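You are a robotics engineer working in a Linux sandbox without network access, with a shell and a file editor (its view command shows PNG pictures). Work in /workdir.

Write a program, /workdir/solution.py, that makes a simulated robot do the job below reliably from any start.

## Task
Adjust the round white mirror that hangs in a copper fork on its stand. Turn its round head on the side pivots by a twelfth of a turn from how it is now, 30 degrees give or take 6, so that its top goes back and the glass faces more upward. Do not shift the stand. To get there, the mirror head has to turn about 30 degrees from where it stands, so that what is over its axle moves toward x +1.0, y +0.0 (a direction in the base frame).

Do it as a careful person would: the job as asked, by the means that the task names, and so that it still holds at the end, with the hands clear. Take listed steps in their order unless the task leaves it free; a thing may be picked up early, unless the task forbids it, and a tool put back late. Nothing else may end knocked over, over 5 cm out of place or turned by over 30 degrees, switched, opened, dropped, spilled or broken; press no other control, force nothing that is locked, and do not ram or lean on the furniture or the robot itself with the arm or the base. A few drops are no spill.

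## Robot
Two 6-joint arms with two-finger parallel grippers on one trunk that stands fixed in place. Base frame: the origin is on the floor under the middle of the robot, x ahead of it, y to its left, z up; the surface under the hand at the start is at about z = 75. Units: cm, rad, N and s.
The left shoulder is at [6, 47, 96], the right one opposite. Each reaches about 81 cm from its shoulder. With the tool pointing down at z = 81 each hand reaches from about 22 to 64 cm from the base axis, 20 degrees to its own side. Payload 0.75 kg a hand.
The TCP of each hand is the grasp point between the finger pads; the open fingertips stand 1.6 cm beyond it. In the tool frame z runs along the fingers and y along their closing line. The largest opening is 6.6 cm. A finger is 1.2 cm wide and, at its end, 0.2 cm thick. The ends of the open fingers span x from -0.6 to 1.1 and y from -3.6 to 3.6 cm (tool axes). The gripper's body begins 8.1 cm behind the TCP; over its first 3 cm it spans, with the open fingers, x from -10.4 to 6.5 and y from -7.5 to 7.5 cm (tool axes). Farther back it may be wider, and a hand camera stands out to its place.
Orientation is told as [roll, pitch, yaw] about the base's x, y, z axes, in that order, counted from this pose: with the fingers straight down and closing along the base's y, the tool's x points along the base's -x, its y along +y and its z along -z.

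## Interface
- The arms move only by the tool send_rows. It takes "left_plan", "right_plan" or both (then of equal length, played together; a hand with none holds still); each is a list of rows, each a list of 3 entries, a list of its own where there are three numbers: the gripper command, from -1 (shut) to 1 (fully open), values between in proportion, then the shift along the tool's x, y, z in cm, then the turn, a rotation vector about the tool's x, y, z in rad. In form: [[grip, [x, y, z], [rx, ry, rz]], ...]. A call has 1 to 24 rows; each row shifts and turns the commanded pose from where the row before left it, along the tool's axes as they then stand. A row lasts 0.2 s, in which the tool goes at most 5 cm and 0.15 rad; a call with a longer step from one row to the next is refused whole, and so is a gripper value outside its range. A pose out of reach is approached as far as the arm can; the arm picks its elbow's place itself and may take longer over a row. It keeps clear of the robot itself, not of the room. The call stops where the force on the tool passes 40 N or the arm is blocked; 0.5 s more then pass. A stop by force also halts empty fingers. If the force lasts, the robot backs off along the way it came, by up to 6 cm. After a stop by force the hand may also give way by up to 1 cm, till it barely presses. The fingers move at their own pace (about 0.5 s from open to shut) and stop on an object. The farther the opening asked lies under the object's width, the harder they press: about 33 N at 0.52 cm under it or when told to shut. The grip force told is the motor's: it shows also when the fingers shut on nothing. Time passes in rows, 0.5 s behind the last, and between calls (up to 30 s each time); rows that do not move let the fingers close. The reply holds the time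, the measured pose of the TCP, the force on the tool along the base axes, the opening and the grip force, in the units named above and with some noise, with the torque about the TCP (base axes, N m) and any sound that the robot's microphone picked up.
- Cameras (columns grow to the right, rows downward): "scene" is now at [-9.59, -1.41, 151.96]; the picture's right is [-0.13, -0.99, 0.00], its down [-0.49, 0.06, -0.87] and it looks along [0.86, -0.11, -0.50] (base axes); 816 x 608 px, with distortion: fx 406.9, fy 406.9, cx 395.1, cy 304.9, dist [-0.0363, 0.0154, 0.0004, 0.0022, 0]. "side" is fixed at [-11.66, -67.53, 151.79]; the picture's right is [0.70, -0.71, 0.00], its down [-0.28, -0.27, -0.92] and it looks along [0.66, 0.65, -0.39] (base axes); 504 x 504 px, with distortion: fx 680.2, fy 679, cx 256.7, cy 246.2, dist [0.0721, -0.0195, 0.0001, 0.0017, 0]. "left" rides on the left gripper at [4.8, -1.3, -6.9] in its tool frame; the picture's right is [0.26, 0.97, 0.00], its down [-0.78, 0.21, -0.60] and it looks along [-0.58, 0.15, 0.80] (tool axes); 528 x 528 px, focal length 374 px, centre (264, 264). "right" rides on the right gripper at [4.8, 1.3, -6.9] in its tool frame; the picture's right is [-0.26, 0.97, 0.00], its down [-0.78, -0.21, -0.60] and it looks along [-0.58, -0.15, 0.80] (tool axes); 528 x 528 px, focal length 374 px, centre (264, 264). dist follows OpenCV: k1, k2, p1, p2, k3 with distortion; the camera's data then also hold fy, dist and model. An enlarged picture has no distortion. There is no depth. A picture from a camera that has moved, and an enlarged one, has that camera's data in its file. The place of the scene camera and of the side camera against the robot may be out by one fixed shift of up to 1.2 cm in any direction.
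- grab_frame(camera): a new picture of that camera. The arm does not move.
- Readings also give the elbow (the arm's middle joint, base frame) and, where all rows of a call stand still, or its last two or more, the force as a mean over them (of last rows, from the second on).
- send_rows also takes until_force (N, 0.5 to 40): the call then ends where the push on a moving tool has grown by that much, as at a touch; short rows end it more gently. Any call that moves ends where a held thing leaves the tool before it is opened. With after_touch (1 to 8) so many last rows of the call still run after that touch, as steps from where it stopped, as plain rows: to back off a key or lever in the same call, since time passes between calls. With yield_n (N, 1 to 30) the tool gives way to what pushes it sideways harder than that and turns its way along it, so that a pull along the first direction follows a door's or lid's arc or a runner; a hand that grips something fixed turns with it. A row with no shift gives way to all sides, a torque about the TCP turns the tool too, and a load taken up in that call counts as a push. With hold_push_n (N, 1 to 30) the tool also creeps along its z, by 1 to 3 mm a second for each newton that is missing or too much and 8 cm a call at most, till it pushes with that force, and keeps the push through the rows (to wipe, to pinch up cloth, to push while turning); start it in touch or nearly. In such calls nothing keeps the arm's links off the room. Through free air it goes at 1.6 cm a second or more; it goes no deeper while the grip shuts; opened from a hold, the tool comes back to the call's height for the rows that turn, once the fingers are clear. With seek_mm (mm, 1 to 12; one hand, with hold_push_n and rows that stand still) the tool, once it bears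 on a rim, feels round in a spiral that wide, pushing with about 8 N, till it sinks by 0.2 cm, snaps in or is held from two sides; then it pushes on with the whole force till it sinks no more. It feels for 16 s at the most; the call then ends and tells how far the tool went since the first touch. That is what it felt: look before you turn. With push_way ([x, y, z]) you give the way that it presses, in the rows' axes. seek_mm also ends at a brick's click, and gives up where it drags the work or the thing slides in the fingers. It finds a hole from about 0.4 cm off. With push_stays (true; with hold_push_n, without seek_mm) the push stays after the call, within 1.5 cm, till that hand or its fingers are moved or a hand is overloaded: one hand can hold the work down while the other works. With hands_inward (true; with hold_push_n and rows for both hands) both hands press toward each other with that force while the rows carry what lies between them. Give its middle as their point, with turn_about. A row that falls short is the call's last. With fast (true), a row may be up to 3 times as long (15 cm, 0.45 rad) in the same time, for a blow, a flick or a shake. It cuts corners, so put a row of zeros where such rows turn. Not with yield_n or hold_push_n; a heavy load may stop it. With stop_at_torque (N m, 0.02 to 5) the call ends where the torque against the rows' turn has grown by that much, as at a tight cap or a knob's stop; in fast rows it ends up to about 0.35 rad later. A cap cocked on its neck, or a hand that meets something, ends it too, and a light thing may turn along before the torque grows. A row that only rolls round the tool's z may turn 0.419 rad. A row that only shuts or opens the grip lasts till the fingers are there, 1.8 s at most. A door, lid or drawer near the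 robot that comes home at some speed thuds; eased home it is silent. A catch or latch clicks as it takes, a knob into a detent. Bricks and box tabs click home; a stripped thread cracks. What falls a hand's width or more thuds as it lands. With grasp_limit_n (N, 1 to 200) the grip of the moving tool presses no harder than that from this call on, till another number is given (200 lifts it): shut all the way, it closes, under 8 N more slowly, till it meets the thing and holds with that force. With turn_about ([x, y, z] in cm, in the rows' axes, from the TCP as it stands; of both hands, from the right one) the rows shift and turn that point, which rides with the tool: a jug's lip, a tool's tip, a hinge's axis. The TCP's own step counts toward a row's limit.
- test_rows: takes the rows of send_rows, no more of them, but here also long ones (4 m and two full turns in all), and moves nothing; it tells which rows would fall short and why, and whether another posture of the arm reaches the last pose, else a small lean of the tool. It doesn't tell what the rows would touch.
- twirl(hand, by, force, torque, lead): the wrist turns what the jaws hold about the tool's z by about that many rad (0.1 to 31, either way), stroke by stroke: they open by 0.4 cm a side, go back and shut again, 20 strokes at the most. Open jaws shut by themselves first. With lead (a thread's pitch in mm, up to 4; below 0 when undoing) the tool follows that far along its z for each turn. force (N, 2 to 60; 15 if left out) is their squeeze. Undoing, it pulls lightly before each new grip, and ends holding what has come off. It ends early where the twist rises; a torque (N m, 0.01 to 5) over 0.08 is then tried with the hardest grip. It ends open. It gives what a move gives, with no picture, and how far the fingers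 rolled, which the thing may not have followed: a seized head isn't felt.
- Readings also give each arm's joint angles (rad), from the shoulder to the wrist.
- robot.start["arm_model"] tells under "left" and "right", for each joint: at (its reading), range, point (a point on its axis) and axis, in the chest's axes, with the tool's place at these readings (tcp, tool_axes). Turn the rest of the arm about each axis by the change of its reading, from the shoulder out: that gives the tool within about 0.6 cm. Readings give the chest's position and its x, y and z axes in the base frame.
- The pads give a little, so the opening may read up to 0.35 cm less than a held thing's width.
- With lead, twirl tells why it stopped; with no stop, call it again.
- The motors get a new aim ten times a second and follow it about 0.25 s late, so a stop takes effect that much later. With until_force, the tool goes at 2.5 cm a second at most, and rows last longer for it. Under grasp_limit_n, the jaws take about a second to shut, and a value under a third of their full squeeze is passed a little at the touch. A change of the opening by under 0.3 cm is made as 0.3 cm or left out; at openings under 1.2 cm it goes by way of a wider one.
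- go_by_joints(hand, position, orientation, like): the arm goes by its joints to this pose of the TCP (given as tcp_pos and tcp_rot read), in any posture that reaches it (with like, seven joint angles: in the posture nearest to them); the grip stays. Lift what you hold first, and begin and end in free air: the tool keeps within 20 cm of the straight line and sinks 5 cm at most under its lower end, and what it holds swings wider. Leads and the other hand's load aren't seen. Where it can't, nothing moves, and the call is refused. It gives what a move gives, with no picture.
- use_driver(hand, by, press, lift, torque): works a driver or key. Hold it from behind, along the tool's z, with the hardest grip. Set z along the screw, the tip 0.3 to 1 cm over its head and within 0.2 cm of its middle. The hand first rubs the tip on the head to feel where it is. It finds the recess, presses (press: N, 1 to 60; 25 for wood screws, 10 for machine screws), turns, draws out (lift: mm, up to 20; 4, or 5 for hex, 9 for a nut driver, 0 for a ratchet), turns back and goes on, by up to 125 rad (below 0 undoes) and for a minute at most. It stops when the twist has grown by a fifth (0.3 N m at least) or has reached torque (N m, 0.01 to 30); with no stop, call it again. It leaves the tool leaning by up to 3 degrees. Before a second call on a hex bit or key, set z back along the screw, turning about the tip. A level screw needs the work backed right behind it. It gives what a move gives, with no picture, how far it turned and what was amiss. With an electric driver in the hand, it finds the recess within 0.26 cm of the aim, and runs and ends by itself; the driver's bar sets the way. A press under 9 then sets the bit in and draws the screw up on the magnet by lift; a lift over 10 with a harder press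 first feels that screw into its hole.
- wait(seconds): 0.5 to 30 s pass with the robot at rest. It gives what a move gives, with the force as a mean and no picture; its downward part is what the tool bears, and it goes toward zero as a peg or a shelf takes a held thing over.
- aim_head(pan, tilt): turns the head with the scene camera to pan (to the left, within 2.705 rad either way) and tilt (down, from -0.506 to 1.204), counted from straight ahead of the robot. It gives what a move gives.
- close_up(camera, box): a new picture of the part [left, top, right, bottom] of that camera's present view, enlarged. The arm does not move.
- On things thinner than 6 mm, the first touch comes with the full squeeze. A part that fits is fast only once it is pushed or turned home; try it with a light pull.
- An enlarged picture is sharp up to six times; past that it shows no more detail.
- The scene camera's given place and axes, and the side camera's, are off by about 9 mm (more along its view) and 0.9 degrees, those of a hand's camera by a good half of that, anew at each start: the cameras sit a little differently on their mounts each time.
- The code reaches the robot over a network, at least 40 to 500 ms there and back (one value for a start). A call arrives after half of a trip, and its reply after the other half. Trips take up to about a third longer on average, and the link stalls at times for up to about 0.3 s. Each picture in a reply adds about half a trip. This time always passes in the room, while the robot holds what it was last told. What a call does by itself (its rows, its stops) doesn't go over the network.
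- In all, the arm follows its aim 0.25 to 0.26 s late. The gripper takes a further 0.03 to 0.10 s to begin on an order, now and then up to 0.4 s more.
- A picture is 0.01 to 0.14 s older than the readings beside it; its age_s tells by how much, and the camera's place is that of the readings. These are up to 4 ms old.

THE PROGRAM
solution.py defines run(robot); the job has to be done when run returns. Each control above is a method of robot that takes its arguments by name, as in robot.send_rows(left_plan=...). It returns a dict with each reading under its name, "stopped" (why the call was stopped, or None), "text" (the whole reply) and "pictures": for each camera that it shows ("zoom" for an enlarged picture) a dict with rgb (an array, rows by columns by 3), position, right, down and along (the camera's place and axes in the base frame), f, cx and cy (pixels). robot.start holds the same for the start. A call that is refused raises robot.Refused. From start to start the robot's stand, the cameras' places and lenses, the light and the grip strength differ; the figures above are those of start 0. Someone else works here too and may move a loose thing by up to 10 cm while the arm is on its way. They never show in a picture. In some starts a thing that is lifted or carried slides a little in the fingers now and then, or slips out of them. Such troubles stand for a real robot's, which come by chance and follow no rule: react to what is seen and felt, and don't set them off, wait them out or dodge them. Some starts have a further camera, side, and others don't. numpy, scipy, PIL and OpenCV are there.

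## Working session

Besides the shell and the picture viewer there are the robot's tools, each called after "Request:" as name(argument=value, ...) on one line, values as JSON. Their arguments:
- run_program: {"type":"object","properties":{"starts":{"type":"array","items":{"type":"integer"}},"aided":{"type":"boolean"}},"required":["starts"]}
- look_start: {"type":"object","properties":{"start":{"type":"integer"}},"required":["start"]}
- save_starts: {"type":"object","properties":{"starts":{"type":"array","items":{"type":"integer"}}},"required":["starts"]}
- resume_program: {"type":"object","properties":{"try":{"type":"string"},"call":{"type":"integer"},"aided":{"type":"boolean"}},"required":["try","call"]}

Start 0 reads:
time: 0.0
left_tcp_pos: [30.08, 46.97, 115.8]
left_tcp_rot: [0.002, 0.007, 0.002]
left_force: [-0.5, 1.1, -0.3]
left_torque: [0.01, -0.02, 0.0]
left_width: 6.61
left_gripper_force: 0.0
left_joint angles: [0.002, -0.335, 0.0, 1.585, -0.002, 1.901, 0.002]
left_elbow: [1.77, 46.99, 126.3]
right_tcp_pos: [30.04, -46.95, 115.81]
right_tcp_rot: [0.002, 0.007, -0.002]
right_force: [0.5, -0.5, 0.3]
right_torque: [0.01, 0.03, 0.01]
right_width: 6.61
right_gripper_force: 0.0
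right_joint angles: [0.0, -0.335, 0.0, 1.585, 0.002, 1.901, 0.003]
right_elbow: [1.8, -47.01, 126.31]
chest position: [0.01, 0.01, 96.0]
chest axes: [[1.0, 0.0, 0.0], [0.0, 1.0, 0.0], [0.0, 0.0, 1.0]]
head pan, tilt: [-0.126, 0.52]
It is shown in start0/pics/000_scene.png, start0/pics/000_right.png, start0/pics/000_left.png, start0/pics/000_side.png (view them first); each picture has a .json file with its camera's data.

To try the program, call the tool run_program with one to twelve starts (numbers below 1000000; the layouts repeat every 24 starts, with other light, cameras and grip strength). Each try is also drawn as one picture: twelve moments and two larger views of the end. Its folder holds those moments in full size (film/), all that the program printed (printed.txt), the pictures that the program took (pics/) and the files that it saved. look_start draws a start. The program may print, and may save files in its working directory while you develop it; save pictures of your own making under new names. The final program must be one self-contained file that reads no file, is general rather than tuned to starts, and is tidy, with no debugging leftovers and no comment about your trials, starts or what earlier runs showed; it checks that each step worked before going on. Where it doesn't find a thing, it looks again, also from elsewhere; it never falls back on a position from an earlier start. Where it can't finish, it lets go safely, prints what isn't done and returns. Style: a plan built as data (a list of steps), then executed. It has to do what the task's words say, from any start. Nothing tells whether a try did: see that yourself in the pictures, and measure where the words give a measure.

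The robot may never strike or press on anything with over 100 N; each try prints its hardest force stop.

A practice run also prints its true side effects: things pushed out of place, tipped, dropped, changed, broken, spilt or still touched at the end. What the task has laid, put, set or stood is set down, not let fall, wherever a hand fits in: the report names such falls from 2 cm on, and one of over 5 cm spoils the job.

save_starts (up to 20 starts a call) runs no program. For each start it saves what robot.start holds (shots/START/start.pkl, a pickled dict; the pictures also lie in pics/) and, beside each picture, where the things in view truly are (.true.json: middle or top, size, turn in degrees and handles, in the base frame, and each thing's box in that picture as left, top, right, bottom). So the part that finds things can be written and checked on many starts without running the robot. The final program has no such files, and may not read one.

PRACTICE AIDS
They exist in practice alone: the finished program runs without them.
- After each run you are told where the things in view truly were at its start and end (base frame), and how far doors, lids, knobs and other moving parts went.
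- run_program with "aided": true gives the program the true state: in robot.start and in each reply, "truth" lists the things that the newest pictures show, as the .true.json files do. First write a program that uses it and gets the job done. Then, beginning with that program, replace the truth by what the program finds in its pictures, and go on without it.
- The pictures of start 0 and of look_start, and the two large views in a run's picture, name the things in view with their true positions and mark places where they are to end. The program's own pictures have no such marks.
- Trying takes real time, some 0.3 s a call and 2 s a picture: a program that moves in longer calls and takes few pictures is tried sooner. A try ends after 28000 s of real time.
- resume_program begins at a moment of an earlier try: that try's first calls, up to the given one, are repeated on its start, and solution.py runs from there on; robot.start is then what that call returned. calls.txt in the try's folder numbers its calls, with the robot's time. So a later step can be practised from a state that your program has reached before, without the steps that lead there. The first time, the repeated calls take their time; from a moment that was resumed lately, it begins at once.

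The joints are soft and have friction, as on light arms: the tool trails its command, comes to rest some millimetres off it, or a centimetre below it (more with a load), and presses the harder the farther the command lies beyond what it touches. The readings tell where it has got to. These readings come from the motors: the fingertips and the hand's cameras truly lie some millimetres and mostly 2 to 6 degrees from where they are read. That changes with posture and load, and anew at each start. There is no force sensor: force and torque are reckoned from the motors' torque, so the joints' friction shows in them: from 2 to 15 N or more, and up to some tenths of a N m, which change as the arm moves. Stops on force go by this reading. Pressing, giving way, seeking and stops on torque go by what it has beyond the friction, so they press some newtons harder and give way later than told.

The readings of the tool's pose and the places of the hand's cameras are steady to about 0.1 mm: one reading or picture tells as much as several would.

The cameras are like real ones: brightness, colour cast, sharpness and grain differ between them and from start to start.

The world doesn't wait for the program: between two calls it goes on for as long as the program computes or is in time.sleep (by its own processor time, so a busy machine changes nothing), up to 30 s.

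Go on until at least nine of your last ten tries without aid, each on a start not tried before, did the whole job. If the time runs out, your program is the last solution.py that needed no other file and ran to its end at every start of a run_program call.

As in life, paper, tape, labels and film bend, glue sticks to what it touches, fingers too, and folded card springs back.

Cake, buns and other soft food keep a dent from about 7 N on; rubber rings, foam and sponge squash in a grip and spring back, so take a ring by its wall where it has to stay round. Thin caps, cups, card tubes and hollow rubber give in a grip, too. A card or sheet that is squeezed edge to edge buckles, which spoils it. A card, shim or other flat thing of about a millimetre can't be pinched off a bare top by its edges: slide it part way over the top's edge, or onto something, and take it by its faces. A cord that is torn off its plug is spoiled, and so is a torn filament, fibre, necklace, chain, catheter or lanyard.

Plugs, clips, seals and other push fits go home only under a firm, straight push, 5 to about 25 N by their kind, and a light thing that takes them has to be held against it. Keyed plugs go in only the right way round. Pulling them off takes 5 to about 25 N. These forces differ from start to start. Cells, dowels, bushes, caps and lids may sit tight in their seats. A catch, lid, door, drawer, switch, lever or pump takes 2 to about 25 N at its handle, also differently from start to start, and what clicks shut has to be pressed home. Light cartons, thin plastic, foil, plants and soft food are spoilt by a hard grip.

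```bash
cd /workdir; ls -laR . | head -50; cat start0/pics/*.json; nproc; python3 -V
```

```text
.:
total 16
drwxr-xr-x  4 agent agent 4096 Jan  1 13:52 .
drwxr-xr-x 22 root  root  4096 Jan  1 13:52 ..
drwxr-xr-x  2 agent agent 4096 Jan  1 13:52 pics
drwxr-xr-x  3 agent agent 4096 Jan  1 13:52 start0

./pics:
total 8
drwxr-xr-x 2 agent agent 4096 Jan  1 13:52 .
drwxr-xr-x 4 agent agent 4096 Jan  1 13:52 ..

./start0:
total 12
drwxr-xr-x 3 agent agent 4096 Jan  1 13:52 .
drwxr-xr-x 4 agent agent 4096 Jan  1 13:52 ..
drwxr-xr-x 2 agent agent 4096 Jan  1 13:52 pics

./start0/pics:
total 1616
drwxr-xr-x 2 agent agent   4096 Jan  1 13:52 .
drwxr-xr-x 3 agent agent   4096 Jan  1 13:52 ..
-rw-r--r-- 1 agent agent    194 Jan  1  1970 000_left.json
-rw-r--r-- 1 agent agent 376213 Jan  1  1970 000_left.png
-rw-r--r-- 1 agent agent    197 Jan  1  1970 000_right.json
-rw-r--r-- 1 agent agent 381146 Jan  1  1970 000_right.png
-rw-r--r-- 1 agent agent    273 Jan  1  1970 000_scene.json
-rw-r--r-- 1 agent agent 575558 Jan  1  1970 000_scene.png
-rw-r--r-- 1 agent agent    275 Jan  1  1970 000_side.json
-rw-r--r-- 1 agent agent 290161 Jan  1  1970 000_side.png
{"position": [25.37, 45.61, 122.76], "right": [-0.2573, 0.9664, 0.003], "down": [0.7796, 0.2057, 0.5917], "along": [0.571, 0.1545, -0.8062], "f": 374.4, "cx": 264.0, "cy": 264.0, "age_s": 0.036}{"position": [25.51, -45.7, 122.84], "right": [0.2584, 0.9661, -0.0007], "down": [0.7797, -0.2083, 0.5904], "along": [0.5703, -0.153, -0.8071], "f": 374.4, "cx": 264.0, "cy": 264.0, "age_s": 0.032}{"position": [-9.59, -1.41, 151.96], "right": [-0.126, -0.992, 0.0], "down": [-0.4935, 0.0627, -0.8675], "along": [0.8606, -0.1093, -0.4974], "f": 406.9, "cx": 395.1, "cy": 304.9, "fy": 406.9, "dist": [-0.0363, 0.0154, 0.0004, 0.0022, 0], "model":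 "radial", "age_s": 0.032}{"position": [-11.66, -67.53, 151.79], "right": [0.7023, -0.7119, 0.0], "down": [-0.2768, -0.2731, -0.9213], "along": [0.6558, 0.647, -0.3889], "f": 680.2, "cx": 256.7, "cy": 246.2, "fy": 679.0, "dist": [0.0721, -0.0195, 0.0001, 0.0017, 0], "model": "radial", "age_s": 0.033}2
Python 3.13.15
```

View /workdir/start0/pics/000_scene.png

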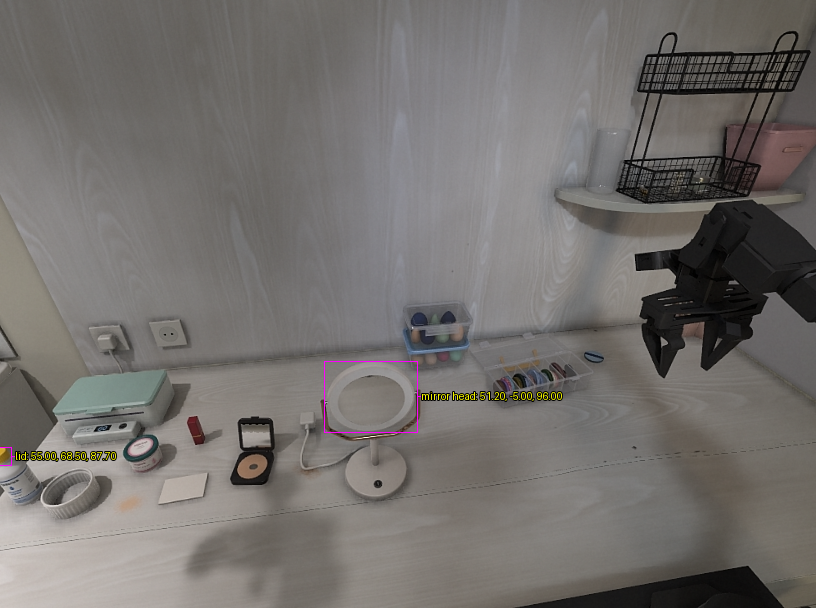

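View /workdir/start0/pics/000_right.png

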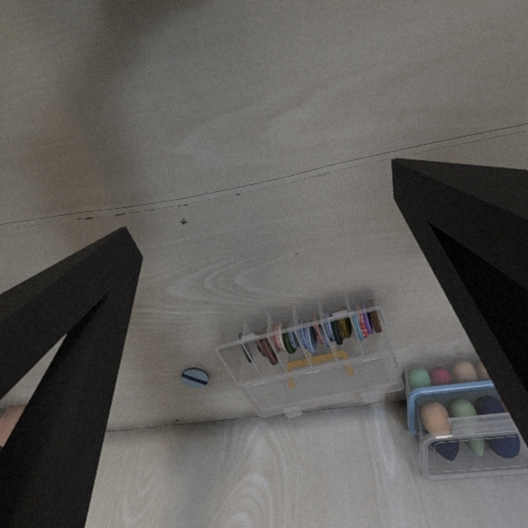

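View /workdir/start0/pics/000_left.png

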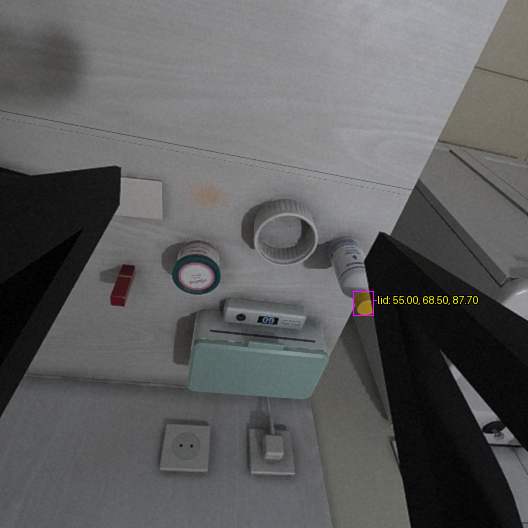

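View /workdir/start0/pics/000_side.png

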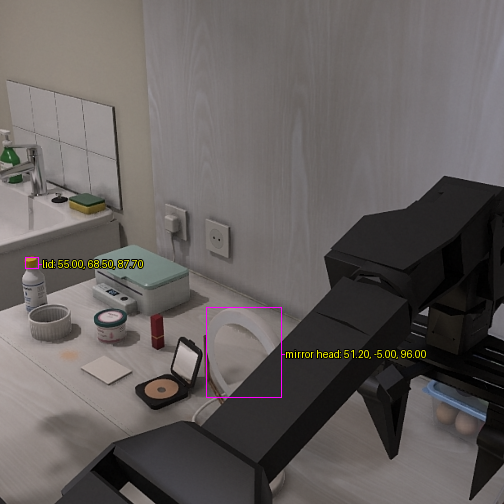

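Request:
save_starts(starts=[0,1,2,3,4,5,6,7,8,9,10,11,12,13,14,15,16,17,18,19])

```text
shots/0: start.pkl, pics/000_scene.true.json, pics/000_right.true.json, pics/000_left.true.json, pics/000_side.true.json
shots/1: start.pkl, pics/000_scene.true.json, pics/000_right.true.json, pics/000_left.true.json, pics/000_side.true.json
shots/2: start.pkl, pics/000_scene.true.json, pics/000_right.true.json, pics/000_left.true.json, pics/000_side.true.json
shots/3: start.pkl, pics/000_scene.true.json, pics/000_right.true.json, pics/000_left.true.json, pics/000_side.true.json
shots/4: start.pkl, pics/000_scene.true.json, pics/000_right.true.json, pics/000_left.true.json, pics/000_side.true.json
shots/5: start.pkl, pics/000_scene.true.json, pics/000_right.true.json, pics/000_left.true.json, pics/000_side.true.json
shots/6: start.pkl, pics/000_scene.true.json, pics/000_right.true.json, pics/000_left.true.json, pics/000_side.true.json
shots/7: start.pkl, pics/000_scene.true.json, pics/000_right.true.json, pics/000_left.true.json, pics/000_side.true.json
shots/8: start.pkl, pics/000_scene.true.json, pics/000_right.true.json, pics/000_left.true.json, pics/000_side.true.json
shots/9: start.pkl, pics/000_scene.true.json, pics/000_right.true.json, pics/000_left.true.json, pics/000_side.true.json
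shots/10: start.pkl, pics/000_scene.true.json, pics/000_right.true.json, pics/000_left.true.json, pics/000_side.true.json
shots/11: start.pkl, pics/000_scene.true.json, pics/000_right.true.json, pics/000_left.true.json, pics/000_side.true.json
shots/12: start.pkl, pics/000_scene.true.json, pics/000_right.true.json, pics/000_left.true.json, pics/000_side.true.json
shots/13: start.pkl, pics/000_scene.true.json, pics/000_right.true.json, pics/000_left.true.json, pics/000_side.true.json
shots/14: start.pkl, pics/000_scene.true.json, pics/000_right.true.json, pics/000_left.true.json, pics/000_side.true.json
shots/15: start.pkl, pics/000_scene.true.json, pics/000_right.true.json, pics/000_left.true.json, pics/000_side.true.json
shots/16: start.pkl, pics/000_scene.true.json, pics/000_right.true.json, pics/000_left.true.json, pics/000_side.true.json
shots/17: start.pkl, pics/000_scene.true.json, pics/000_right.true.json, pics/000_left.true.json, pics/000_side.true.json
shots/18: start.pkl, pics/000_scene.true.json, pics/000_right.true.json, pics/000_left.true.json, pics/000_side.true.json
shots/19: start.pkl, pics/000_scene.true.json, pics/000_right.true.json, pics/000_left.true.json, pics/000_side.true.json
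```

```bash
cd /workdir; ls -R shots | head -40; cat shots/0/pics/*scene.true.json; python3 -c "
import pickle
s=pickle.load(open('shots/0/start.pkl','rb'))
for k,v in s.items():
    if k!='pictures': print(k,':',v)
print({k:list(v.keys()) for k,v in s['pictures'].items()})
"
```

```text
shots:
0
1
10
11
12
13
14
15
16
17
18
19
2
3
4
5
6
7
8
9

shots/0:
pics
start.pkl

shots/0/pics:
000_left.json
000_left.png
000_left.true.json
000_right.json
000_right.png
000_right.true.json
000_scene.json
000_scene.png
000_scene.true.json
000_side.json
000_side.png
000_side.true.json

{"time_s": 0.0, "things": [{"name": "mirror head", "centre": [51.2, -5.0, 96.0], "handles": [[51.2, -5.0, 104.2]], "moves": "turns", "axis": [0.0, 1.0, 0.0], "pivot": [51.2, -5.0, 96.0], "now": 0.0, "shut_open": [0.0, 50.0], "box": [324, 361, 417, 432]}, {"name": "lid", "centre": [55.0, 68.5, 87.7], "size": [2.8, 2.8, 1.8], "yaw": -78.0, "tilt": 0, "foot_top_z": [86.8, 88.6], "box": [-12, 447, 11, 465]}]}stopped : None
text : time: 0.0
left_tcp_pos: [30.08, 46.97, 115.8]
left_tcp_rot: [0.002, 0.007, 0.002]
left_force: [-0.5, 1.1, -0.3]
left_torque: [0.01, -0.02, 0.0]
left_width: 6.61
left_gripper_force: 0.0
left_joint angles: [0.002, -0.335, 0.0, 1.585, -0.002, 1.901, 0.002]
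left_elbow: [1.77, 46.99, 126.3]
right_tcp_pos: [30.04, -46.95, 115.81]
right_tcp_rot: [0.002, 0.007, -0.002]
right_force: [0.5, -0.5, 0.3]
right_torque: [0.01, 0.03, 0.01]
right_width: 6.61
right_gripper_force: 0.0
right_joint angles: [0.0, -0.335, 0.0, 1.585, 0.002, 1.901, 0.003]
right_elbow: [1.8, -47.01, 126.31]
chest position: [0.01, 0.01, 96.0]
chest axes: [[1.0, 0.0, 0.0], [0.0, 1.0, 0.0], [0.0, 0.0, 1.0]]
head pan, tilt: [-0.126, 0.52]
time : 0.0
left_tcp_pos : [30.08, 46.97, 115.8]
left_tcp_rot : [0.002, 0.007, 0.002]
left_force : [-0.5, 1.1, -0.3]
left_torque : [0.01, -0.02, 0.0]
left_width : 6.61
left_gripper_force : 0.0
left_joint angles : [0.002, -0.335, 0.0, 1.585, -0.002, 1.901, 0.002]
left_elbow : [1.77, 46.99, 126.3]
right_tcp_pos : [30.04, -46.95, 115.81]
right_tcp_rot : [0.002, 0.007, -0.002]
right_force : [0.5, -0.5, 0.3]
right_torque : [0.01, 0.03, 0.01]
right_width : 6.61
right_gripper_force : 0.0
right_joint angles : [0.0, -0.335, 0.0, 1.585, 0.002, 1.901, 0.003]
right_elbow : [1.8, -47.01, 126.31]
chest position : [0.01, 0.01, 96.0]
chest axes : [[1.0, 0.0, 0.0], [0.0, 1.0, 0.0], [0.0, 0.0, 1.0]]
head pan, tilt : [-0.126, 0.52]
arm_model : {'left': {'at': [0.00192, -0.3351, 0.0, 1.58458, -0.0014, 1.89979, 0.00244], 'range': [[-3.05433, 3.05433], [-1.81514, 1.22173], [0.0, 0.0], [0.03491, 3.10669], [-3.05433, 3.05433], [-1.8326, 2.19911], [-3.05433, 3.05433]], 'point': [[6.0, 47.0, -4.81], [6.0, 47.0, 0.0], [6.0, 47.0, 0.0], [1.76, 47.01, 30.29], [20.73, 46.97, 36.61], [30.22, 46.95, 39.77], [30.14, 46.97, 29.29]], 'axis': [[0.0, 0.0, -1.0], [0.002, 1.0, 0.0], [0.0, 0.0, 0.0], [0.002, 1.0, 0.0], [-0.9488, 0.0019, -0.3159], [0.0015, 1.0, 0.0014], [0.0077, -0.0014, 1.0]], 'slides': [False, False, False, False, False, False, False], 'tcp': [30.08, 46.98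, 19.79], 'tool_axes': [[-1.0, -0.0017, 0.0069], [-0.0017, 1.0, 0.0014], [-0.0069, 0.0014, -1.0]]}, 'right': {'at': [0.00052, -0.33493, 0.0, 1.58389, 0.00192, 1.90101, 0.00279], 'range': [[-3.05433, 3.05433], [-1.81514, 1.22173], [0.0, 0.0], [0.03491, 3.10669], [-3.05433, 3.05433], [-1.8326, 2.19911], [-3.05433, 3.05433]], 'point': [[6.0, -47.0, -4.8], [6.0, -47.0, 0.0], [6.0, -47.0, 0.0], [1.76, -47.0, 30.29], [20.73, -46.99, 36.62], [30.22, -46.99, 39.78], [30.13, -46.97, 29.31]], 'axis': [[0.0, 0.0, 1.0], [-0.0005, 1.0, 0.0], [0.0, 0.0, 0.0], [-0.0005, 1.0, 0.0], [0.9486, 0.0005, 0.3163], [-0.0011, 1.0, 0.0018], [-0.0084, 0.0018, -1.0]], 'slides': [False, False, False, False, False, False, False], 'tcp': [30.06, -46.95, 19.81], 'tool_axes': [[-1.0, 0.0024, 0.0076], [0.0024, 1.0, 0.0017], [-0.0076, 0.0018, -1.0]]}}
{'scene': ['position', 'right', 'down', 'along', 'f', 'cx', 'cy', 'fy', 'dist', 'model', 'age_s', 'rgb'], 'right': ['position', 'right', 'down', 'along', 'f', 'cx', 'cy', 'age_s', 'rgb'], 'left': ['position', 'right', 'down', 'along', 'f', 'cx', 'cy', 'age_s', 'rgb'], 'side': ['position', 'right', 'down', 'along', 'f', 'cx', 'cy', 'fy', 'dist', 'model', 'age_s', 'rgb']}
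```

Request:
save_starts(starts=[20,21,22,23,24,25,26,27,28,29,30,31,32,33,34,35,36,37,38,39])

```text
shots/20: start.pkl, pics/000_scene.true.json, pics/000_right.true.json, pics/000_left.true.json, pics/000_side.true.json
shots/21: start.pkl, pics/000_scene.true.json, pics/000_right.true.json, pics/000_left.true.json, pics/000_side.true.json
shots/22: start.pkl, pics/000_scene.true.json, pics/000_right.true.json, pics/000_left.true.json, pics/000_side.true.json
shots/23: start.pkl, pics/000_scene.true.json, pics/000_right.true.json, pics/000_left.true.json, pics/000_side.true.json
shots/24: start.pkl, pics/000_scene.true.json, pics/000_right.true.json, pics/000_left.true.json, pics/000_side.true.json
shots/25: start.pkl, pics/000_scene.true.json, pics/000_right.true.json, pics/000_left.true.json, pics/000_side.true.json
shots/26: start.pkl, pics/000_scene.true.json, pics/000_right.true.json, pics/000_left.true.json, pics/000_side.true.json
shots/27: start.pkl, pics/000_scene.true.json, pics/000_right.true.json, pics/000_left.true.json, pics/000_side.true.json
shots/28: start.pkl, pics/000_scene.true.json, pics/000_right.true.json, pics/000_left.true.json, pics/000_side.true.json
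shots/29: start.pkl, pics/000_scene.true.json, pics/000_right.true.json, pics/000_left.true.json, pics/000_side.true.json
shots/30: start.pkl, pics/000_scene.true.json, pics/000_right.true.json, pics/000_left.true.json, pics/000_side.true.json
shots/31: start.pkl, pics/000_scene.true.json, pics/000_right.true.json, pics/000_left.true.json, pics/000_side.true.json
shots/32: start.pkl, pics/000_scene.true.json, pics/000_right.true.json, pics/000_left.true.json, pics/000_side.true.json
shots/33: start.pkl, pics/000_scene.true.json, pics/000_right.true.json, pics/000_left.true.json, pics/000_side.true.json
shots/34: start.pkl, pics/000_scene.true.json, pics/000_right.true.json, pics/000_left.true.json, pics/000_side.true.json
shots/35: start.pkl, pics/000_scene.true.json, pics/000_right.true.json, pics/000_left.true.json, pics/000_side.true.json
shots/36: start.pkl, pics/000_scene.true.json, pics/000_right.true.json, pics/000_left.true.json, pics/000_side.true.json
shots/37: start.pkl, pics/000_scene.true.json, pics/000_right.true.json, pics/000_left.true.json, pics/000_side.true.json
shots/38: start.pkl, pics/000_scene.true.json, pics/000_right.true.json, pics/000_left.true.json, pics/000_side.true.json
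shots/39: start.pkl, pics/000_scene.true.json, pics/000_right.true.json, pics/000_left.true.json, pics/000_side.true.json
```

```bash
cd /workdir; cat > summ.py <<'E'
import pickle,json,glob,os,numpy as np,cv2
ims=[]
for n in range(40):
    s=pickle.load(open(f'shots/{n}/start.pkl','rb'))
    t=json.load(open(f'shots/{n}/pics/000_scene.true.json'))
    m=[x for x in t['things'] if 'mirror' in x['name']]
    p=s['pictures']['scene']
    print(n,[ (x['centre'],x['handles'],x['axis'],x['now'],x['shut_open'],x['box']) for x in m],list(s['pictures']),p['position'],p['f'],p['rgb'].shape,s['head pan, tilt'],s['left_tcp_pos'],s['chest position'],[x['name'] for x in t['things']])
    ims.append(cv2.resize(p['rgb'][...,::-1],(408,304),interpolation=cv2.INTER_AREA))
for k in range(2):
  cv2.imwrite(f'/tmp/m{k}.png',np.vstack([np.hstack(ims[12*k+i*4:12*k+i*4+4]) for i in range(3)]))
E
python3 summ.py
```

```text
0 [([51.2, -5.0, 96.0], [[51.2, -5.0, 104.2]], [0.0, 1.0, 0.0], 0.0, [0.0, 50.0], [324, 361, 417, 432])] ['scene', 'right', 'left', 'side'] [ -9.59  -1.41 151.96] 406.9 (608, 816, 3) [-0.126, 0.52] [30.08, 46.97, 115.8] [0.01, 0.01, 96.0] ['mirror head', 'lid']
1 [([46.2, -10.0, 96.0], [[46.2, -10.0, 104.2]], [0.0, 1.0, 0.0], 0.0, [0.0, 50.0], [410, 370, 495, 432])] ['scene', 'right', 'left', 'side'] [ -9.53   0.55 151.9 ] 356.2 (608, 816, 3) [0.049, 0.527] [30.06, 46.97, 115.83] [-0.01, -0.0, 96.0] ['mirror head', 'lid', 'rinsing dish', 'micellar water bottle', 'lid']
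2 [([46.2, -5.0, 96.0], [[46.2, -5.0, 104.2]], [0.0, 1.0, 0.0], 0.0, [0.0, 50.0], [409, 340, 512, 415])] ['scene', 'right', 'left', 'side'] [ -9.87   0.92 151.04] 434.4 (608, 816, 3) [0.086, 0.604] [30.04, 47.02, 115.77] [0.02, 0.0, 95.99] ['mirror head', 'lid', 'lid', 'rinsing dish']
3 [([51.2, -5.0, 96.0], [[51.2, -5.0, 104.2]], [0.0, 1.0, 0.0], 0.0, [0.0, 50.0], [319, 248, 415, 322])] ['scene', 'right', 'left', 'side'] [-10.77  -1.46 149.39] 424.8 (608, 816, 3) [-0.147, 0.761] [30.06, 47.04, 115.81] [0.0, 0.01, 95.99] ['mirror head', 'lid']
4 [([46.2, -10.0, 96.0], [[46.2, -10.0, 104.2]], [0.0, 1.0, 0.0], 0.0, [0.0, 50.0], [391, 310, 470, 368])] ['scene', 'right', 'left', 'side'] [-10.05  -0.46 150.58] 350.1 (608, 816, 3) [-0.044, 0.648] [30.07, 46.99, 115.79] [-0.0, -0.01, 96.0] ['mirror head', 'lid', 'rinsing dish', 'micellar water bottle', 'lid']
5 [([46.2, -5.0, 96.0], [[46.2, -5.0, 104.2]], [0.0, 1.0, 0.0], 0.0, [0.0, 50.0], [383, 303, 461, 361])] ['scene', 'right', 'left', 'side'] [-10.22   0.23 150.18] 351.4 (608, 816, 3) [0.023, 0.684] [30.02, 46.97, 115.79] [-0.01, -0.0, 96.02] ['mirror head', 'lid', 'lid', 'rinsing dish']
6 [([51.2, -5.0, 96.0], [[51.2, -5.0, 104.2]], [0.0, 1.0, 0.0], 0.0, [0.0, 50.0], [251, 220, 343, 293])] ['scene', 'right', 'left', 'side'] [-11.48  -2.93 148.83] 409.3 (608, 816, 3) [-0.307, 0.819] [30.04, 47.02, 115.76] [-0.0, 0.01, 96.0] ['mirror head', 'lid']
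7 [([46.2, -10.0, 96.0], [[46.2, -10.0, 104.2]], [0.0, 1.0, 0.0], 0.0, [0.0, 50.0], [420, 378, 516, 448])] ['scene', 'right', 'left', 'side'] [ -9.57   0.73 151.8 ] 391.3 (608, 816, 3) [0.065, 0.534] [30.06, 47.06, 115.77] [-0.01, 0.01, 95.99] ['mirror head', 'lid', 'rinsing dish', 'micellar water bottle', 'lid']
8 [([46.2, -5.0, 96.0], [[46.2, -5.0, 104.2]], [0.0, 1.0, 0.0], 0.0, [0.0, 50.0], [252, 239, 355, 317])] ['scene', 'right', 'left', 'side'] [-11.34  -2.93 149.03] 440.8 (608, 816, 3) [-0.304, 0.798] [30.06, 47.01, 115.81] [-0.01, -0.0, 95.99] ['mirror head', 'lid', 'lid', 'rinsing dish']
9 [([46.2, -10.0, 96.0], [[46.2, -10.0, 104.2]], [0.0, 1.0, 0.0], 0.0, [0.0, 50.0], [445, 250, 545, 323])] ['scene', 'right', 'left', 'side'] [-10.99   1.27 149.  ] 414.5 (608, 816, 3) [0.131, 0.799] [30.02, 47.01, 115.78] [-0.0, -0.01, 96.02] ['mirror head', 'lid', 'rinsing dish', 'micellar water bottle', 'lid']
10 [([46.2, -5.0, 96.0], [[46.2, -5.0, 104.2]], [0.0, 1.0, 0.0], 0.0, [0.0, 50.0], [435, 285, 537, 358])] ['scene', 'right', 'left', 'side'] [-10.6    1.64 149.74] 424.0 (608, 816, 3) [0.161, 0.728] [30.04, 46.98, 115.77] [0.02, 0.0, 96.02] ['mirror head', 'lid', 'lid', 'rinsing dish']
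11 [([46.2, -10.0, 96.0], [[46.2, -10.0, 104.2]], [0.0, 1.0, 0.0], 0.0, [0.0, 50.0], [417, 274, 502, 337])] ['scene', 'right', 'left', 'side'] [-10.49   0.4  149.7 ] 370.3 (608, 816, 3) [0.038, 0.731] [30.04, 47.0, 115.78] [0.0, -0.02, 95.99] ['mirror head', 'lid', 'rinsing dish', 'micellar water bottle', 'lid']
12 [([46.2, -5.0, 96.0], [[46.2, -5.0, 104.2]], [0.0, 1.0, 0.0], 0.0, [0.0, 50.0], [436, 358, 517, 418])] ['scene', 'right', 'left', 'side'] [ -9.76   2.09 151.76] 334.3 (608, 816, 3) [0.188, 0.538] [30.02, 47.04, 115.82] [0.0, 0.01, 96.0] ['mirror head', 'lid', 'lid', 'rinsing dish']
13 [([46.2, -5.0, 96.0], [[46.2, -5.0, 104.2]], [0.0, 1.0, 0.0], 0.0, [0.0, 50.0], [442, 271, 529, 334])] ['scene', 'right', 'left', 'side'] [-11.07   2.15 149.13] 357.0 (608, 816, 3) [0.22, 0.787] [30.03, 47.03, 115.83] [-0.0, 0.02, 95.99] ['mirror head', 'lid', 'lid', 'rinsing dish']
14 [([46.2, -5.0, 96.0], [[46.2, -5.0, 104.2]], [0.0, 1.0, 0.0], 0.0, [0.0, 50.0], [361, 330, 462, 404])] ['scene', 'right', 'left', 'side'] [ -9.92  -0.33 150.84] 433.8 (608, 816, 3) [-0.031, 0.621] [30.06, 46.97, 115.83] [-0.0, 0.0, 95.99] ['mirror head', 'lid', 'lid', 'rinsing dish']
15 [([46.2, -5.0, 96.0], [[46.2, -5.0, 104.2]], [0.0, 1.0, 0.0], 0.0, [0.0, 50.0], [344, 267, 440, 339])] ['scene', 'right', 'left', 'side'] [-10.66  -0.95 149.47] 421.4 (608, 816, 3) [-0.094, 0.754] [30.03, 46.97, 115.79] [-0.0, 0.01, 95.99] ['mirror head', 'lid', 'lid', 'rinsing dish']
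16 [([46.2, -5.0, 96.0], [[46.2, -5.0, 104.2]], [0.0, 1.0, 0.0], 0.0, [0.0, 50.0], [328, 230, 404, 288])] ['scene', 'right', 'left', 'side'] [-11.67  -1.81 148.22] 326.8 (608, 816, 3) [-0.197, 0.883] [30.05, 46.98, 115.81] [-0.0, 0.01, 96.0] ['mirror head', 'lid', 'lid', 'rinsing dish']
17 [([46.2, -5.0, 96.0], [[46.2, -5.0, 104.2]], [0.0, 1.0, 0.0], 0.0, [0.0, 50.0], [258, 283, 335, 342])] ['scene', 'right', 'left', 'side'] [-11.58  -4.13 149.36] 325.1 (608, 816, 3) [-0.426, 0.764] [30.01, 46.95, 115.8] [-0.01, 0.0, 96.01] ['mirror head', 'lid', 'rinsing dish']
18 [([46.2, -5.0, 96.0], [[46.2, -5.0, 104.2]], [0.0, 1.0, 0.0], 0.0, [0.0, 50.0], [298, 243, 370, 300])] ['scene', 'right', 'left', 'side'] [-11.7   -2.87 148.52] 317.5 (608, 816, 3) [-0.309, 0.852] [30.0, 47.04, 115.81] [-0.0, -0.01, 95.99] ['mirror head', 'lid', 'lid', 'rinsing dish']
19 [([46.2, -5.0, 96.0], [[46.2, -5.0, 104.2]], [0.0, 1.0, 0.0], 0.0, [0.0, 50.0], [247, 292, 342, 363])] ['scene', 'right', 'left', 'side'] [-11.19  -3.67 149.67] 400.5 (608, 816, 3) [-0.368, 0.735] [30.02, 46.96, 115.8] [0.0, -0.01, 95.99] ['mirror head', 'lid', 'lid', 'rinsing dish']
20 [([46.2, -5.0, 96.0], [[46.2, -5.0, 104.2]], [0.0, 1.0, 0.0], 0.0, [0.0, 50.0], [299, 275, 385, 339])] ['scene', 'right', 'left', 'side'] [-10.92  -2.24 149.38] 373.2 (608, 816, 3) [-0.225, 0.763] [30.04, 46.98, 115.81] [0.02, -0.0, 96.0] ['mirror head', 'lid', 'lid', 'rinsing dish']
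21 [([46.2, -5.0, 96.0], [[46.2, -5.0, 104.2]], [0.0, 1.0, 0.0], 0.0, [0.0, 50.0], [366, 245, 462, 316])] ['scene', 'right', 'left', 'side'] [-10.91  -0.21 149.01] 432.6 (608, 816, 3) [-0.021, 0.799] [30.08, 47.03, 115.82] [-0.01, -0.01, 96.01] ['mirror head', 'lid', 'lid', 'rinsing dish']
22 [([46.2, -5.0, 96.0], [[46.2, -5.0, 104.2]], [0.0, 1.0, 0.0], 0.0, [0.0, 50.0], [347, 220, 428, 281])] ['scene', 'right', 'left', 'side'] [-11.39  -0.84 148.39] 351.0 (608, 816, 3) [-0.089, 0.864] [30.0, 47.01, 115.81] [-0.01, 0.01, 96.01] ['mirror head', 'lid', 'lid', 'rinsing dish']
23 [([46.2, -5.0, 96.0], [[46.2, -5.0, 104.2]], [0.0, 1.0, 0.0], 0.0, [0.0, 50.0], [278, 267, 357, 328])] ['scene', 'right', 'left', 'side'] [-11.55  -3.64 149.09] 337.8 (608, 816, 3) [-0.379, 0.792] [30.03, 46.99, 115.78] [0.01, 0.01, 95.99] ['mirror head', 'lid', 'lid', 'rinsing dish']
24 [([51.2, -5.0, 96.0], [[51.2, -5.0, 104.2]], [0.0, 1.0, 0.0], 0.0, [0.0, 50.0], [431, 359, 521, 426])] ['scene', 'right', 'left', 'side'] [ -9.77   1.8  151.58] 396.7 (608, 816, 3) [0.162, 0.555] [30.07, 46.97, 115.79] [-0.0, 0.02, 96.0] ['mirror head', 'lid']
25 [([46.2, -10.0, 96.0], [[46.2, -10.0, 104.2]], [0.0, 1.0, 0.0], 0.0, [0.0, 50.0], [347, 284, 431, 348])] ['scene', 'right', 'left', 'side'] [-10.6   -1.94 149.83] 377.7 (608, 816, 3) [-0.188, 0.719] [30.06, 46.95, 115.81] [0.0, -0.01, 96.0] ['mirror head', 'lid', 'rinsing dish', 'micellar water bottle', 'lid']
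26 [([46.2, -5.0, 96.0], [[46.2, -5.0, 104.2]], [0.0, 1.0, 0.0], 0.0, [0.0, 50.0], [442, 356, 522, 414])] ['scene', 'right', 'left', 'side'] [ -9.81   2.18 151.68] 318.7 (608, 816, 3) [0.197, 0.546] [30.05, 47.0, 115.78] [0.02, 0.01, 96.0] ['mirror head', 'lid', 'lid', 'rinsing dish']
27 [([51.2, -5.0, 96.0], [[51.2, -5.0, 104.2]], [0.0, 1.0, 0.0], 0.0, [0.0, 50.0], [299, 255, 381, 317])] ['scene', 'right', 'left', 'side'] [-10.91  -2.16 149.38] 374.1 (608, 816, 3) [-0.216, 0.763] [30.04, 47.02, 115.8] [-0.02, 0.02, 96.03] ['mirror head', 'lid']
28 [([46.2, -10.0, 96.0], [[46.2, -10.0, 104.2]], [0.0, 1.0, 0.0], 0.0, [0.0, 50.0], [279, 362, 382, 441])] ['scene', 'right', 'left', 'side'] [-10.27  -3.46 151.35] 443.4 (608, 816, 3) [-0.319, 0.576] [30.04, 46.97, 115.77] [-0.01, 0.01, 95.99] ['mirror head', 'lid', 'rinsing dish', 'micellar water bottle', 'lid']
29 [([46.2, -5.0, 96.0], [[46.2, -5.0, 104.2]], [0.0, 1.0, 0.0], 0.0, [0.0, 50.0], [440, 376, 526, 437])] ['scene', 'right', 'left', 'side'] [ -9.79   2.42 151.85] 342.2 (608, 816, 3) [0.218, 0.531] [30.04, 46.98, 115.82] [0.01, 0.01, 96.0] ['mirror head', 'lid', 'lid', 'rinsing dish']
30 [([51.2, -5.0, 96.0], [[51.2, -5.0, 104.2]], [0.0, 1.0, 0.0], 0.0, [0.0, 50.0], [360, 383, 440, 444])] ['scene', 'right', 'left', 'side'] [ -9.39  -1.1  152.53] 343.7 (608, 816, 3) [-0.098, 0.471] [30.04, 47.03, 115.77] [0.01, 0.01, 95.99] ['mirror head', 'lid']
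31 [([46.2, -10.0, 96.0], [[46.2, -10.0, 104.2]], [0.0, 1.0, 0.0], 0.0, [0.0, 50.0], [290, 222, 378, 291])] ['scene', 'right', 'left', 'side'] [-11.93  -3.05 148.3 ] 383.1 (608, 816, 3) [-0.335, 0.874] [30.07, 47.05, 115.78] [-0.0, -0.01, 96.0] ['mirror head', 'lid', 'rinsing dish', 'micellar water bottle', 'lid']
32 [([46.2, -5.0, 96.0], [[46.2, -5.0, 104.2]], [0.0, 1.0, 0.0], 0.0, [0.0, 50.0], [422, 368, 525, 443])] ['scene', 'right', 'left', 'side'] [ -9.72   1.31 151.54] 419.4 (608, 816, 3) [0.119, 0.559] [30.02, 47.01, 115.83] [0.01, 0.02, 96.0] ['mirror head', 'lid', 'lid', 'rinsing dish']
33 [([46.2, -10.0, 96.0], [[46.2, -10.0, 104.2]], [0.0, 1.0, 0.0], 0.0, [0.0, 50.0], [372, 253, 457, 316])] ['scene', 'right', 'left', 'side'] [-10.82  -0.84 149.2 ] 374.9 (608, 816, 3) [-0.084, 0.78] [30.04, 47.04, 115.77] [0.01, -0.0, 96.01] ['mirror head', 'lid', 'rinsing dish', 'micellar water bottle', 'lid']
34 [([46.2, -5.0, 96.0], [[46.2, -5.0, 104.2]], [0.0, 1.0, 0.0], 0.0, [0.0, 50.0], [403, 312, 482, 369])] ['scene', 'right', 'left', 'side'] [-10.14   1.19 150.5 ] 334.8 (608, 816, 3) [0.112, 0.654] [30.02, 47.0, 115.76] [-0.01, -0.0, 95.99] ['mirror head', 'lid', 'lid', 'rinsing dish']
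35 [([46.2, -10.0, 96.0], [[46.2, -10.0, 104.2]], [0.0, 1.0, 0.0], 0.0, [0.0, 50.0], [365, 296, 449, 358])] ['scene', 'right', 'left', 'side'] [-10.4   -1.33 150.01] 367.1 (608, 816, 3) [-0.127, 0.7] [30.07, 47.01, 115.77] [-0.0, -0.01, 95.97] ['mirror head', 'lid', 'rinsing dish', 'micellar water bottle', 'lid']
36 [([46.2, -5.0, 96.0], [[46.2, -5.0, 104.2]], [0.0, 1.0, 0.0], 0.0, [0.0, 50.0], [313, 354, 391, 413])] ['scene', 'right', 'left', 'side'] [-10.01  -2.77 151.49] 337.3 (608, 816, 3) [-0.253, 0.562] [30.01, 47.04, 115.83] [-0.01, -0.01, 96.02] ['mirror head', 'lid', 'lid', 'rinsing dish']
37 [([46.2, -5.0, 96.0], [[46.2, -5.0, 104.2]], [0.0, 1.0, 0.0], 0.0, [0.0, 50.0], [304, 365, 389, 429])] ['scene', 'right', 'left', 'side'] [ -9.86  -2.49 151.71] 370.0 (608, 816, 3) [-0.225, 0.543] [30.02, 47.04, 115.82] [0.0, 0.01, 96.0] ['mirror head', 'lid', 'lid', 'rinsing dish']
38 [([46.2, -5.0, 96.0], [[46.2, -5.0, 104.2]], [0.0, 1.0, 0.0], 0.0, [0.0, 50.0], [279, 324, 369, 392])] ['scene', 'right', 'left', 'side'] [-10.44  -3.35 150.86] 387.4 (608, 816, 3) [-0.316, 0.621] [30.04, 46.96, 115.84] [-0.01, 0.01, 96.0] ['mirror head', 'lid', 'lid', 'rinsing dish']
39 [([46.2, -5.0, 96.0], [[46.2, -5.0, 104.2]], [0.0, 1.0, 0.0], 0.0, [0.0, 50.0], [269, 238, 360, 307])] ['scene', 'right', 'left', 'side'] [-11.56  -2.9  148.71] 392.2 (608, 816, 3) [-0.307, 0.831] [30.03, 46.94, 115.79] [0.0, -0.01, 96.0] ['mirror head', 'lid', 'lid', 'rinsing dish']
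```

View /tmp/m0.png

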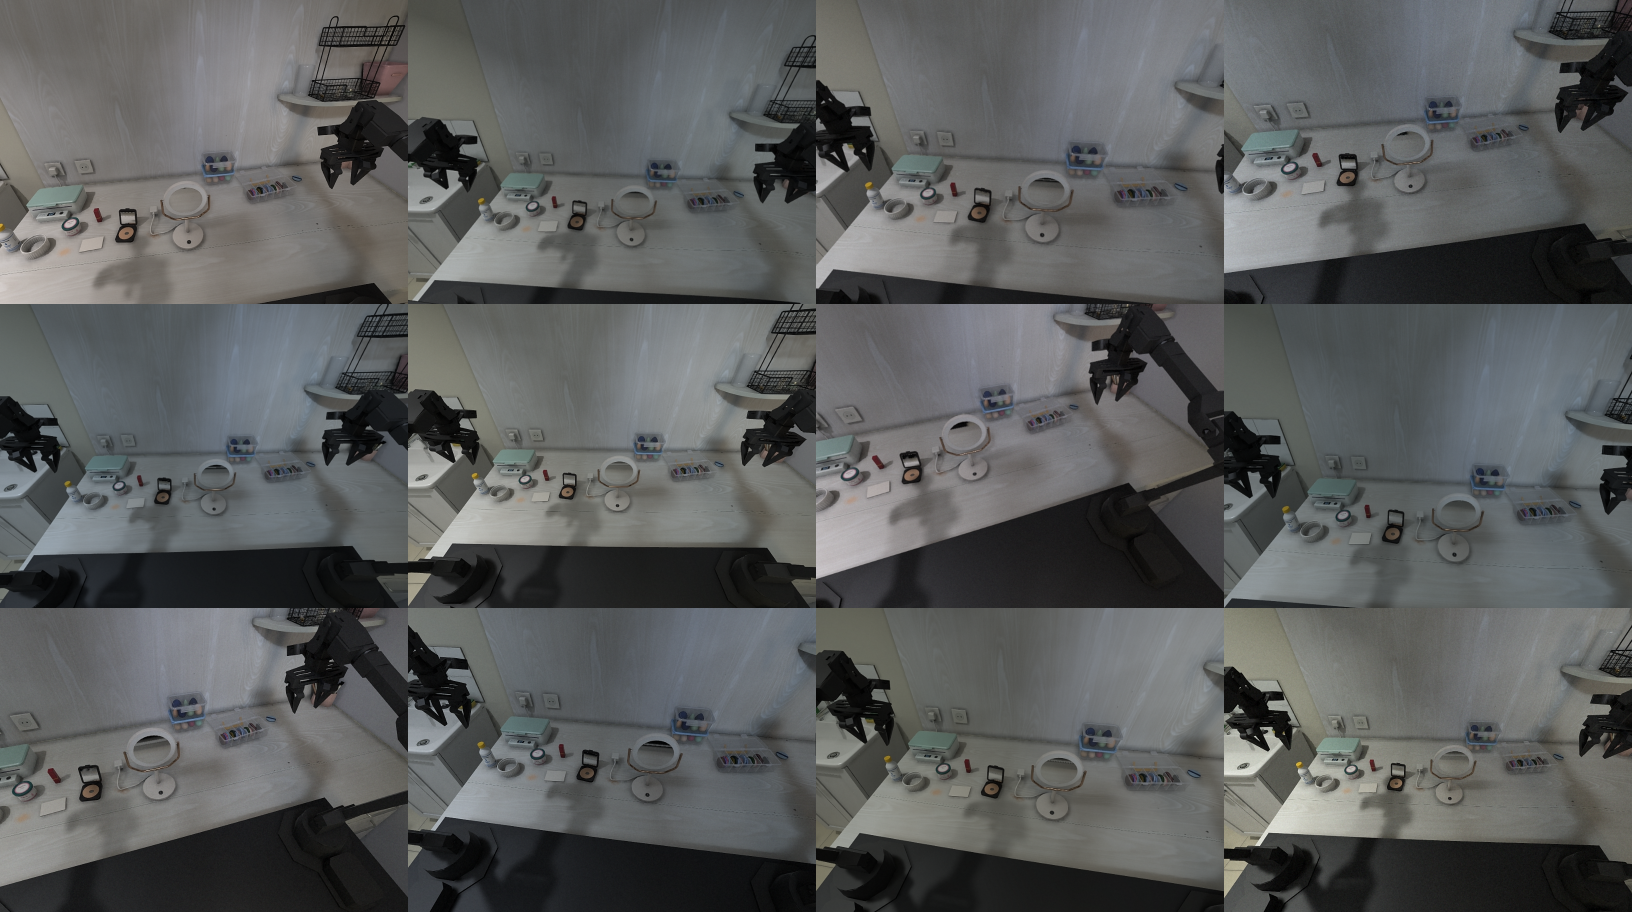

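View /tmp/m1.png

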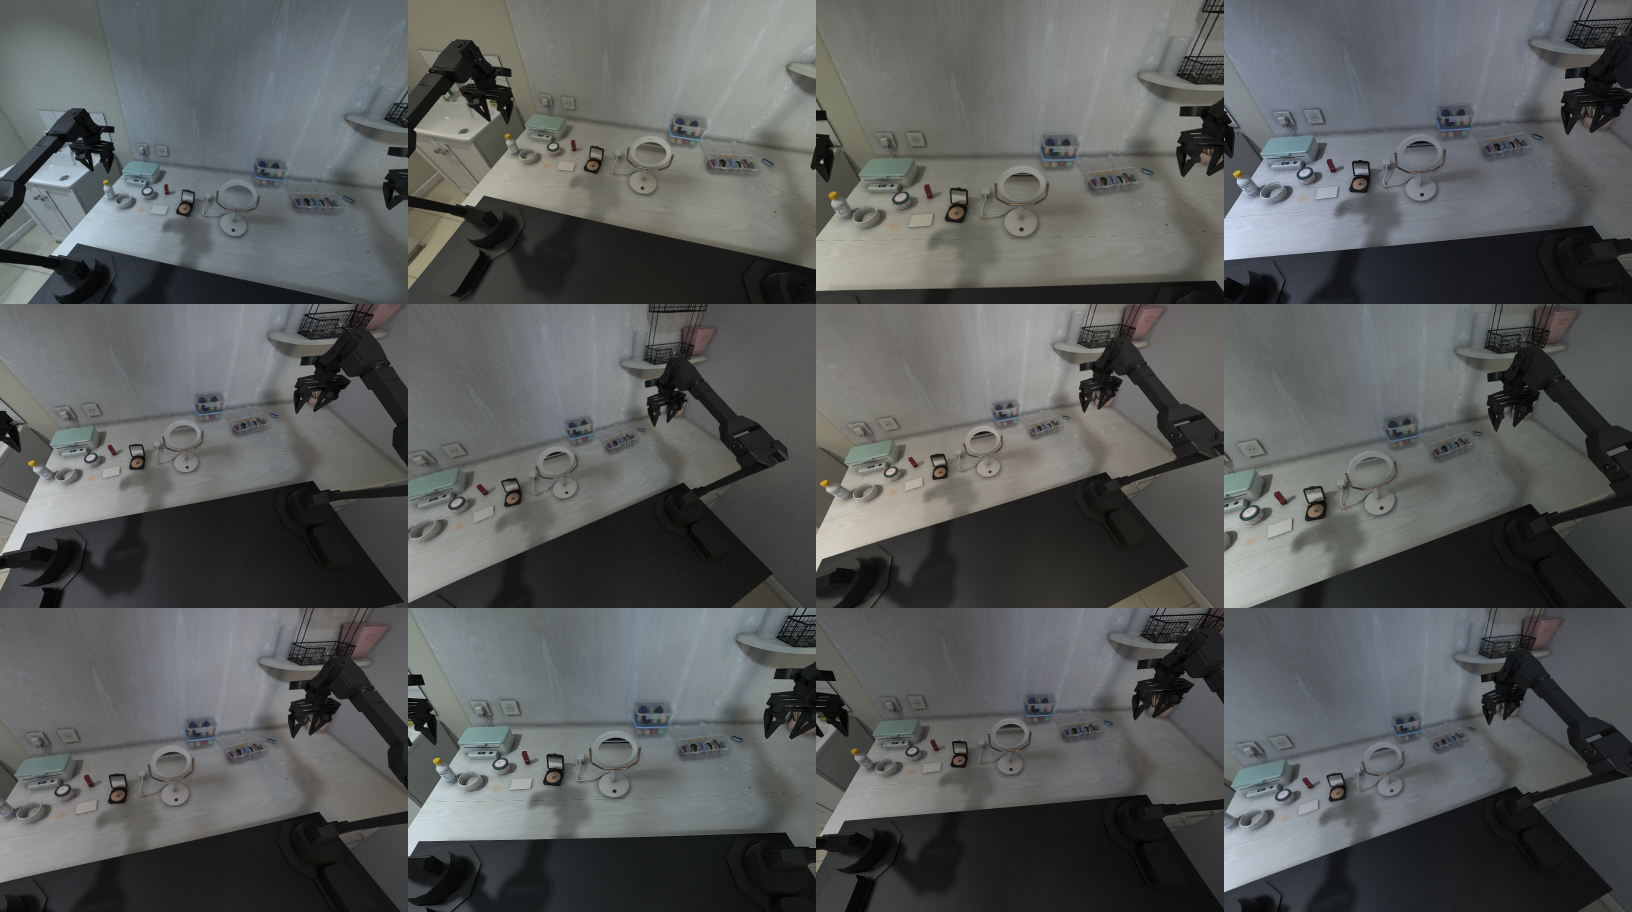

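```bash
cd /workdir; cat > solution.py <<'E'
import numpy as np, pickle
def run(robot):
    s=robot.start
    print(s['truth'])
    m=[t for t in s['truth'] if 'mirror' in t['name']] if isinstance(s['truth'],list) else None
    print(m)
    p=s['pictures']['scene']
    def px(P):
        d=np.array(P)-p['position']
        z=d@p['along']
        return p['cx']+p['f']*(d@p['right'])/z, p['cy']+p['f']*(d@p['down'])/z
    c=m[0]['centre']
    u,v=px([c[0],c[1],c[2]-7])
    r=robot.close_up(camera='scene',box=[int(u-85),int(v-85),int(u+85),int(v+85)])
    print({k:(v if k!='rgb' else v.shape) for k,v in r['pictures']['zoom'].items()}, r['text'])
    u,v=px(c)
    r=robot.close_up(camera='scene',box=[int(u-60),int(v-50),int(u+60),int(v+50)])
    print({k:(v if k!='rgb' else v.shape) for k,v in r['pictures']['zoom'].items()})
    r=robot.close_up(camera='side',box=[170,280,330,500])
    print({k:(v if k!='rgb' else v.shape) for k,v in r['pictures']['zoom'].items()})
    r=robot.send_rows(right_plan=[[1,[0,0,0],[0,0,0]]])
    print(r.keys(), r['pictures'].keys(), r['text'])
    r=robot.test_rows(right_plan=[[1,[-20,42,0],[0,0,0]]])
    print(r['text'])
    r=robot.aim_head(pan=0,tilt=0.75)
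    print(r['pictures'].keys(), r['text'])
E
```

```text
(no output)
```

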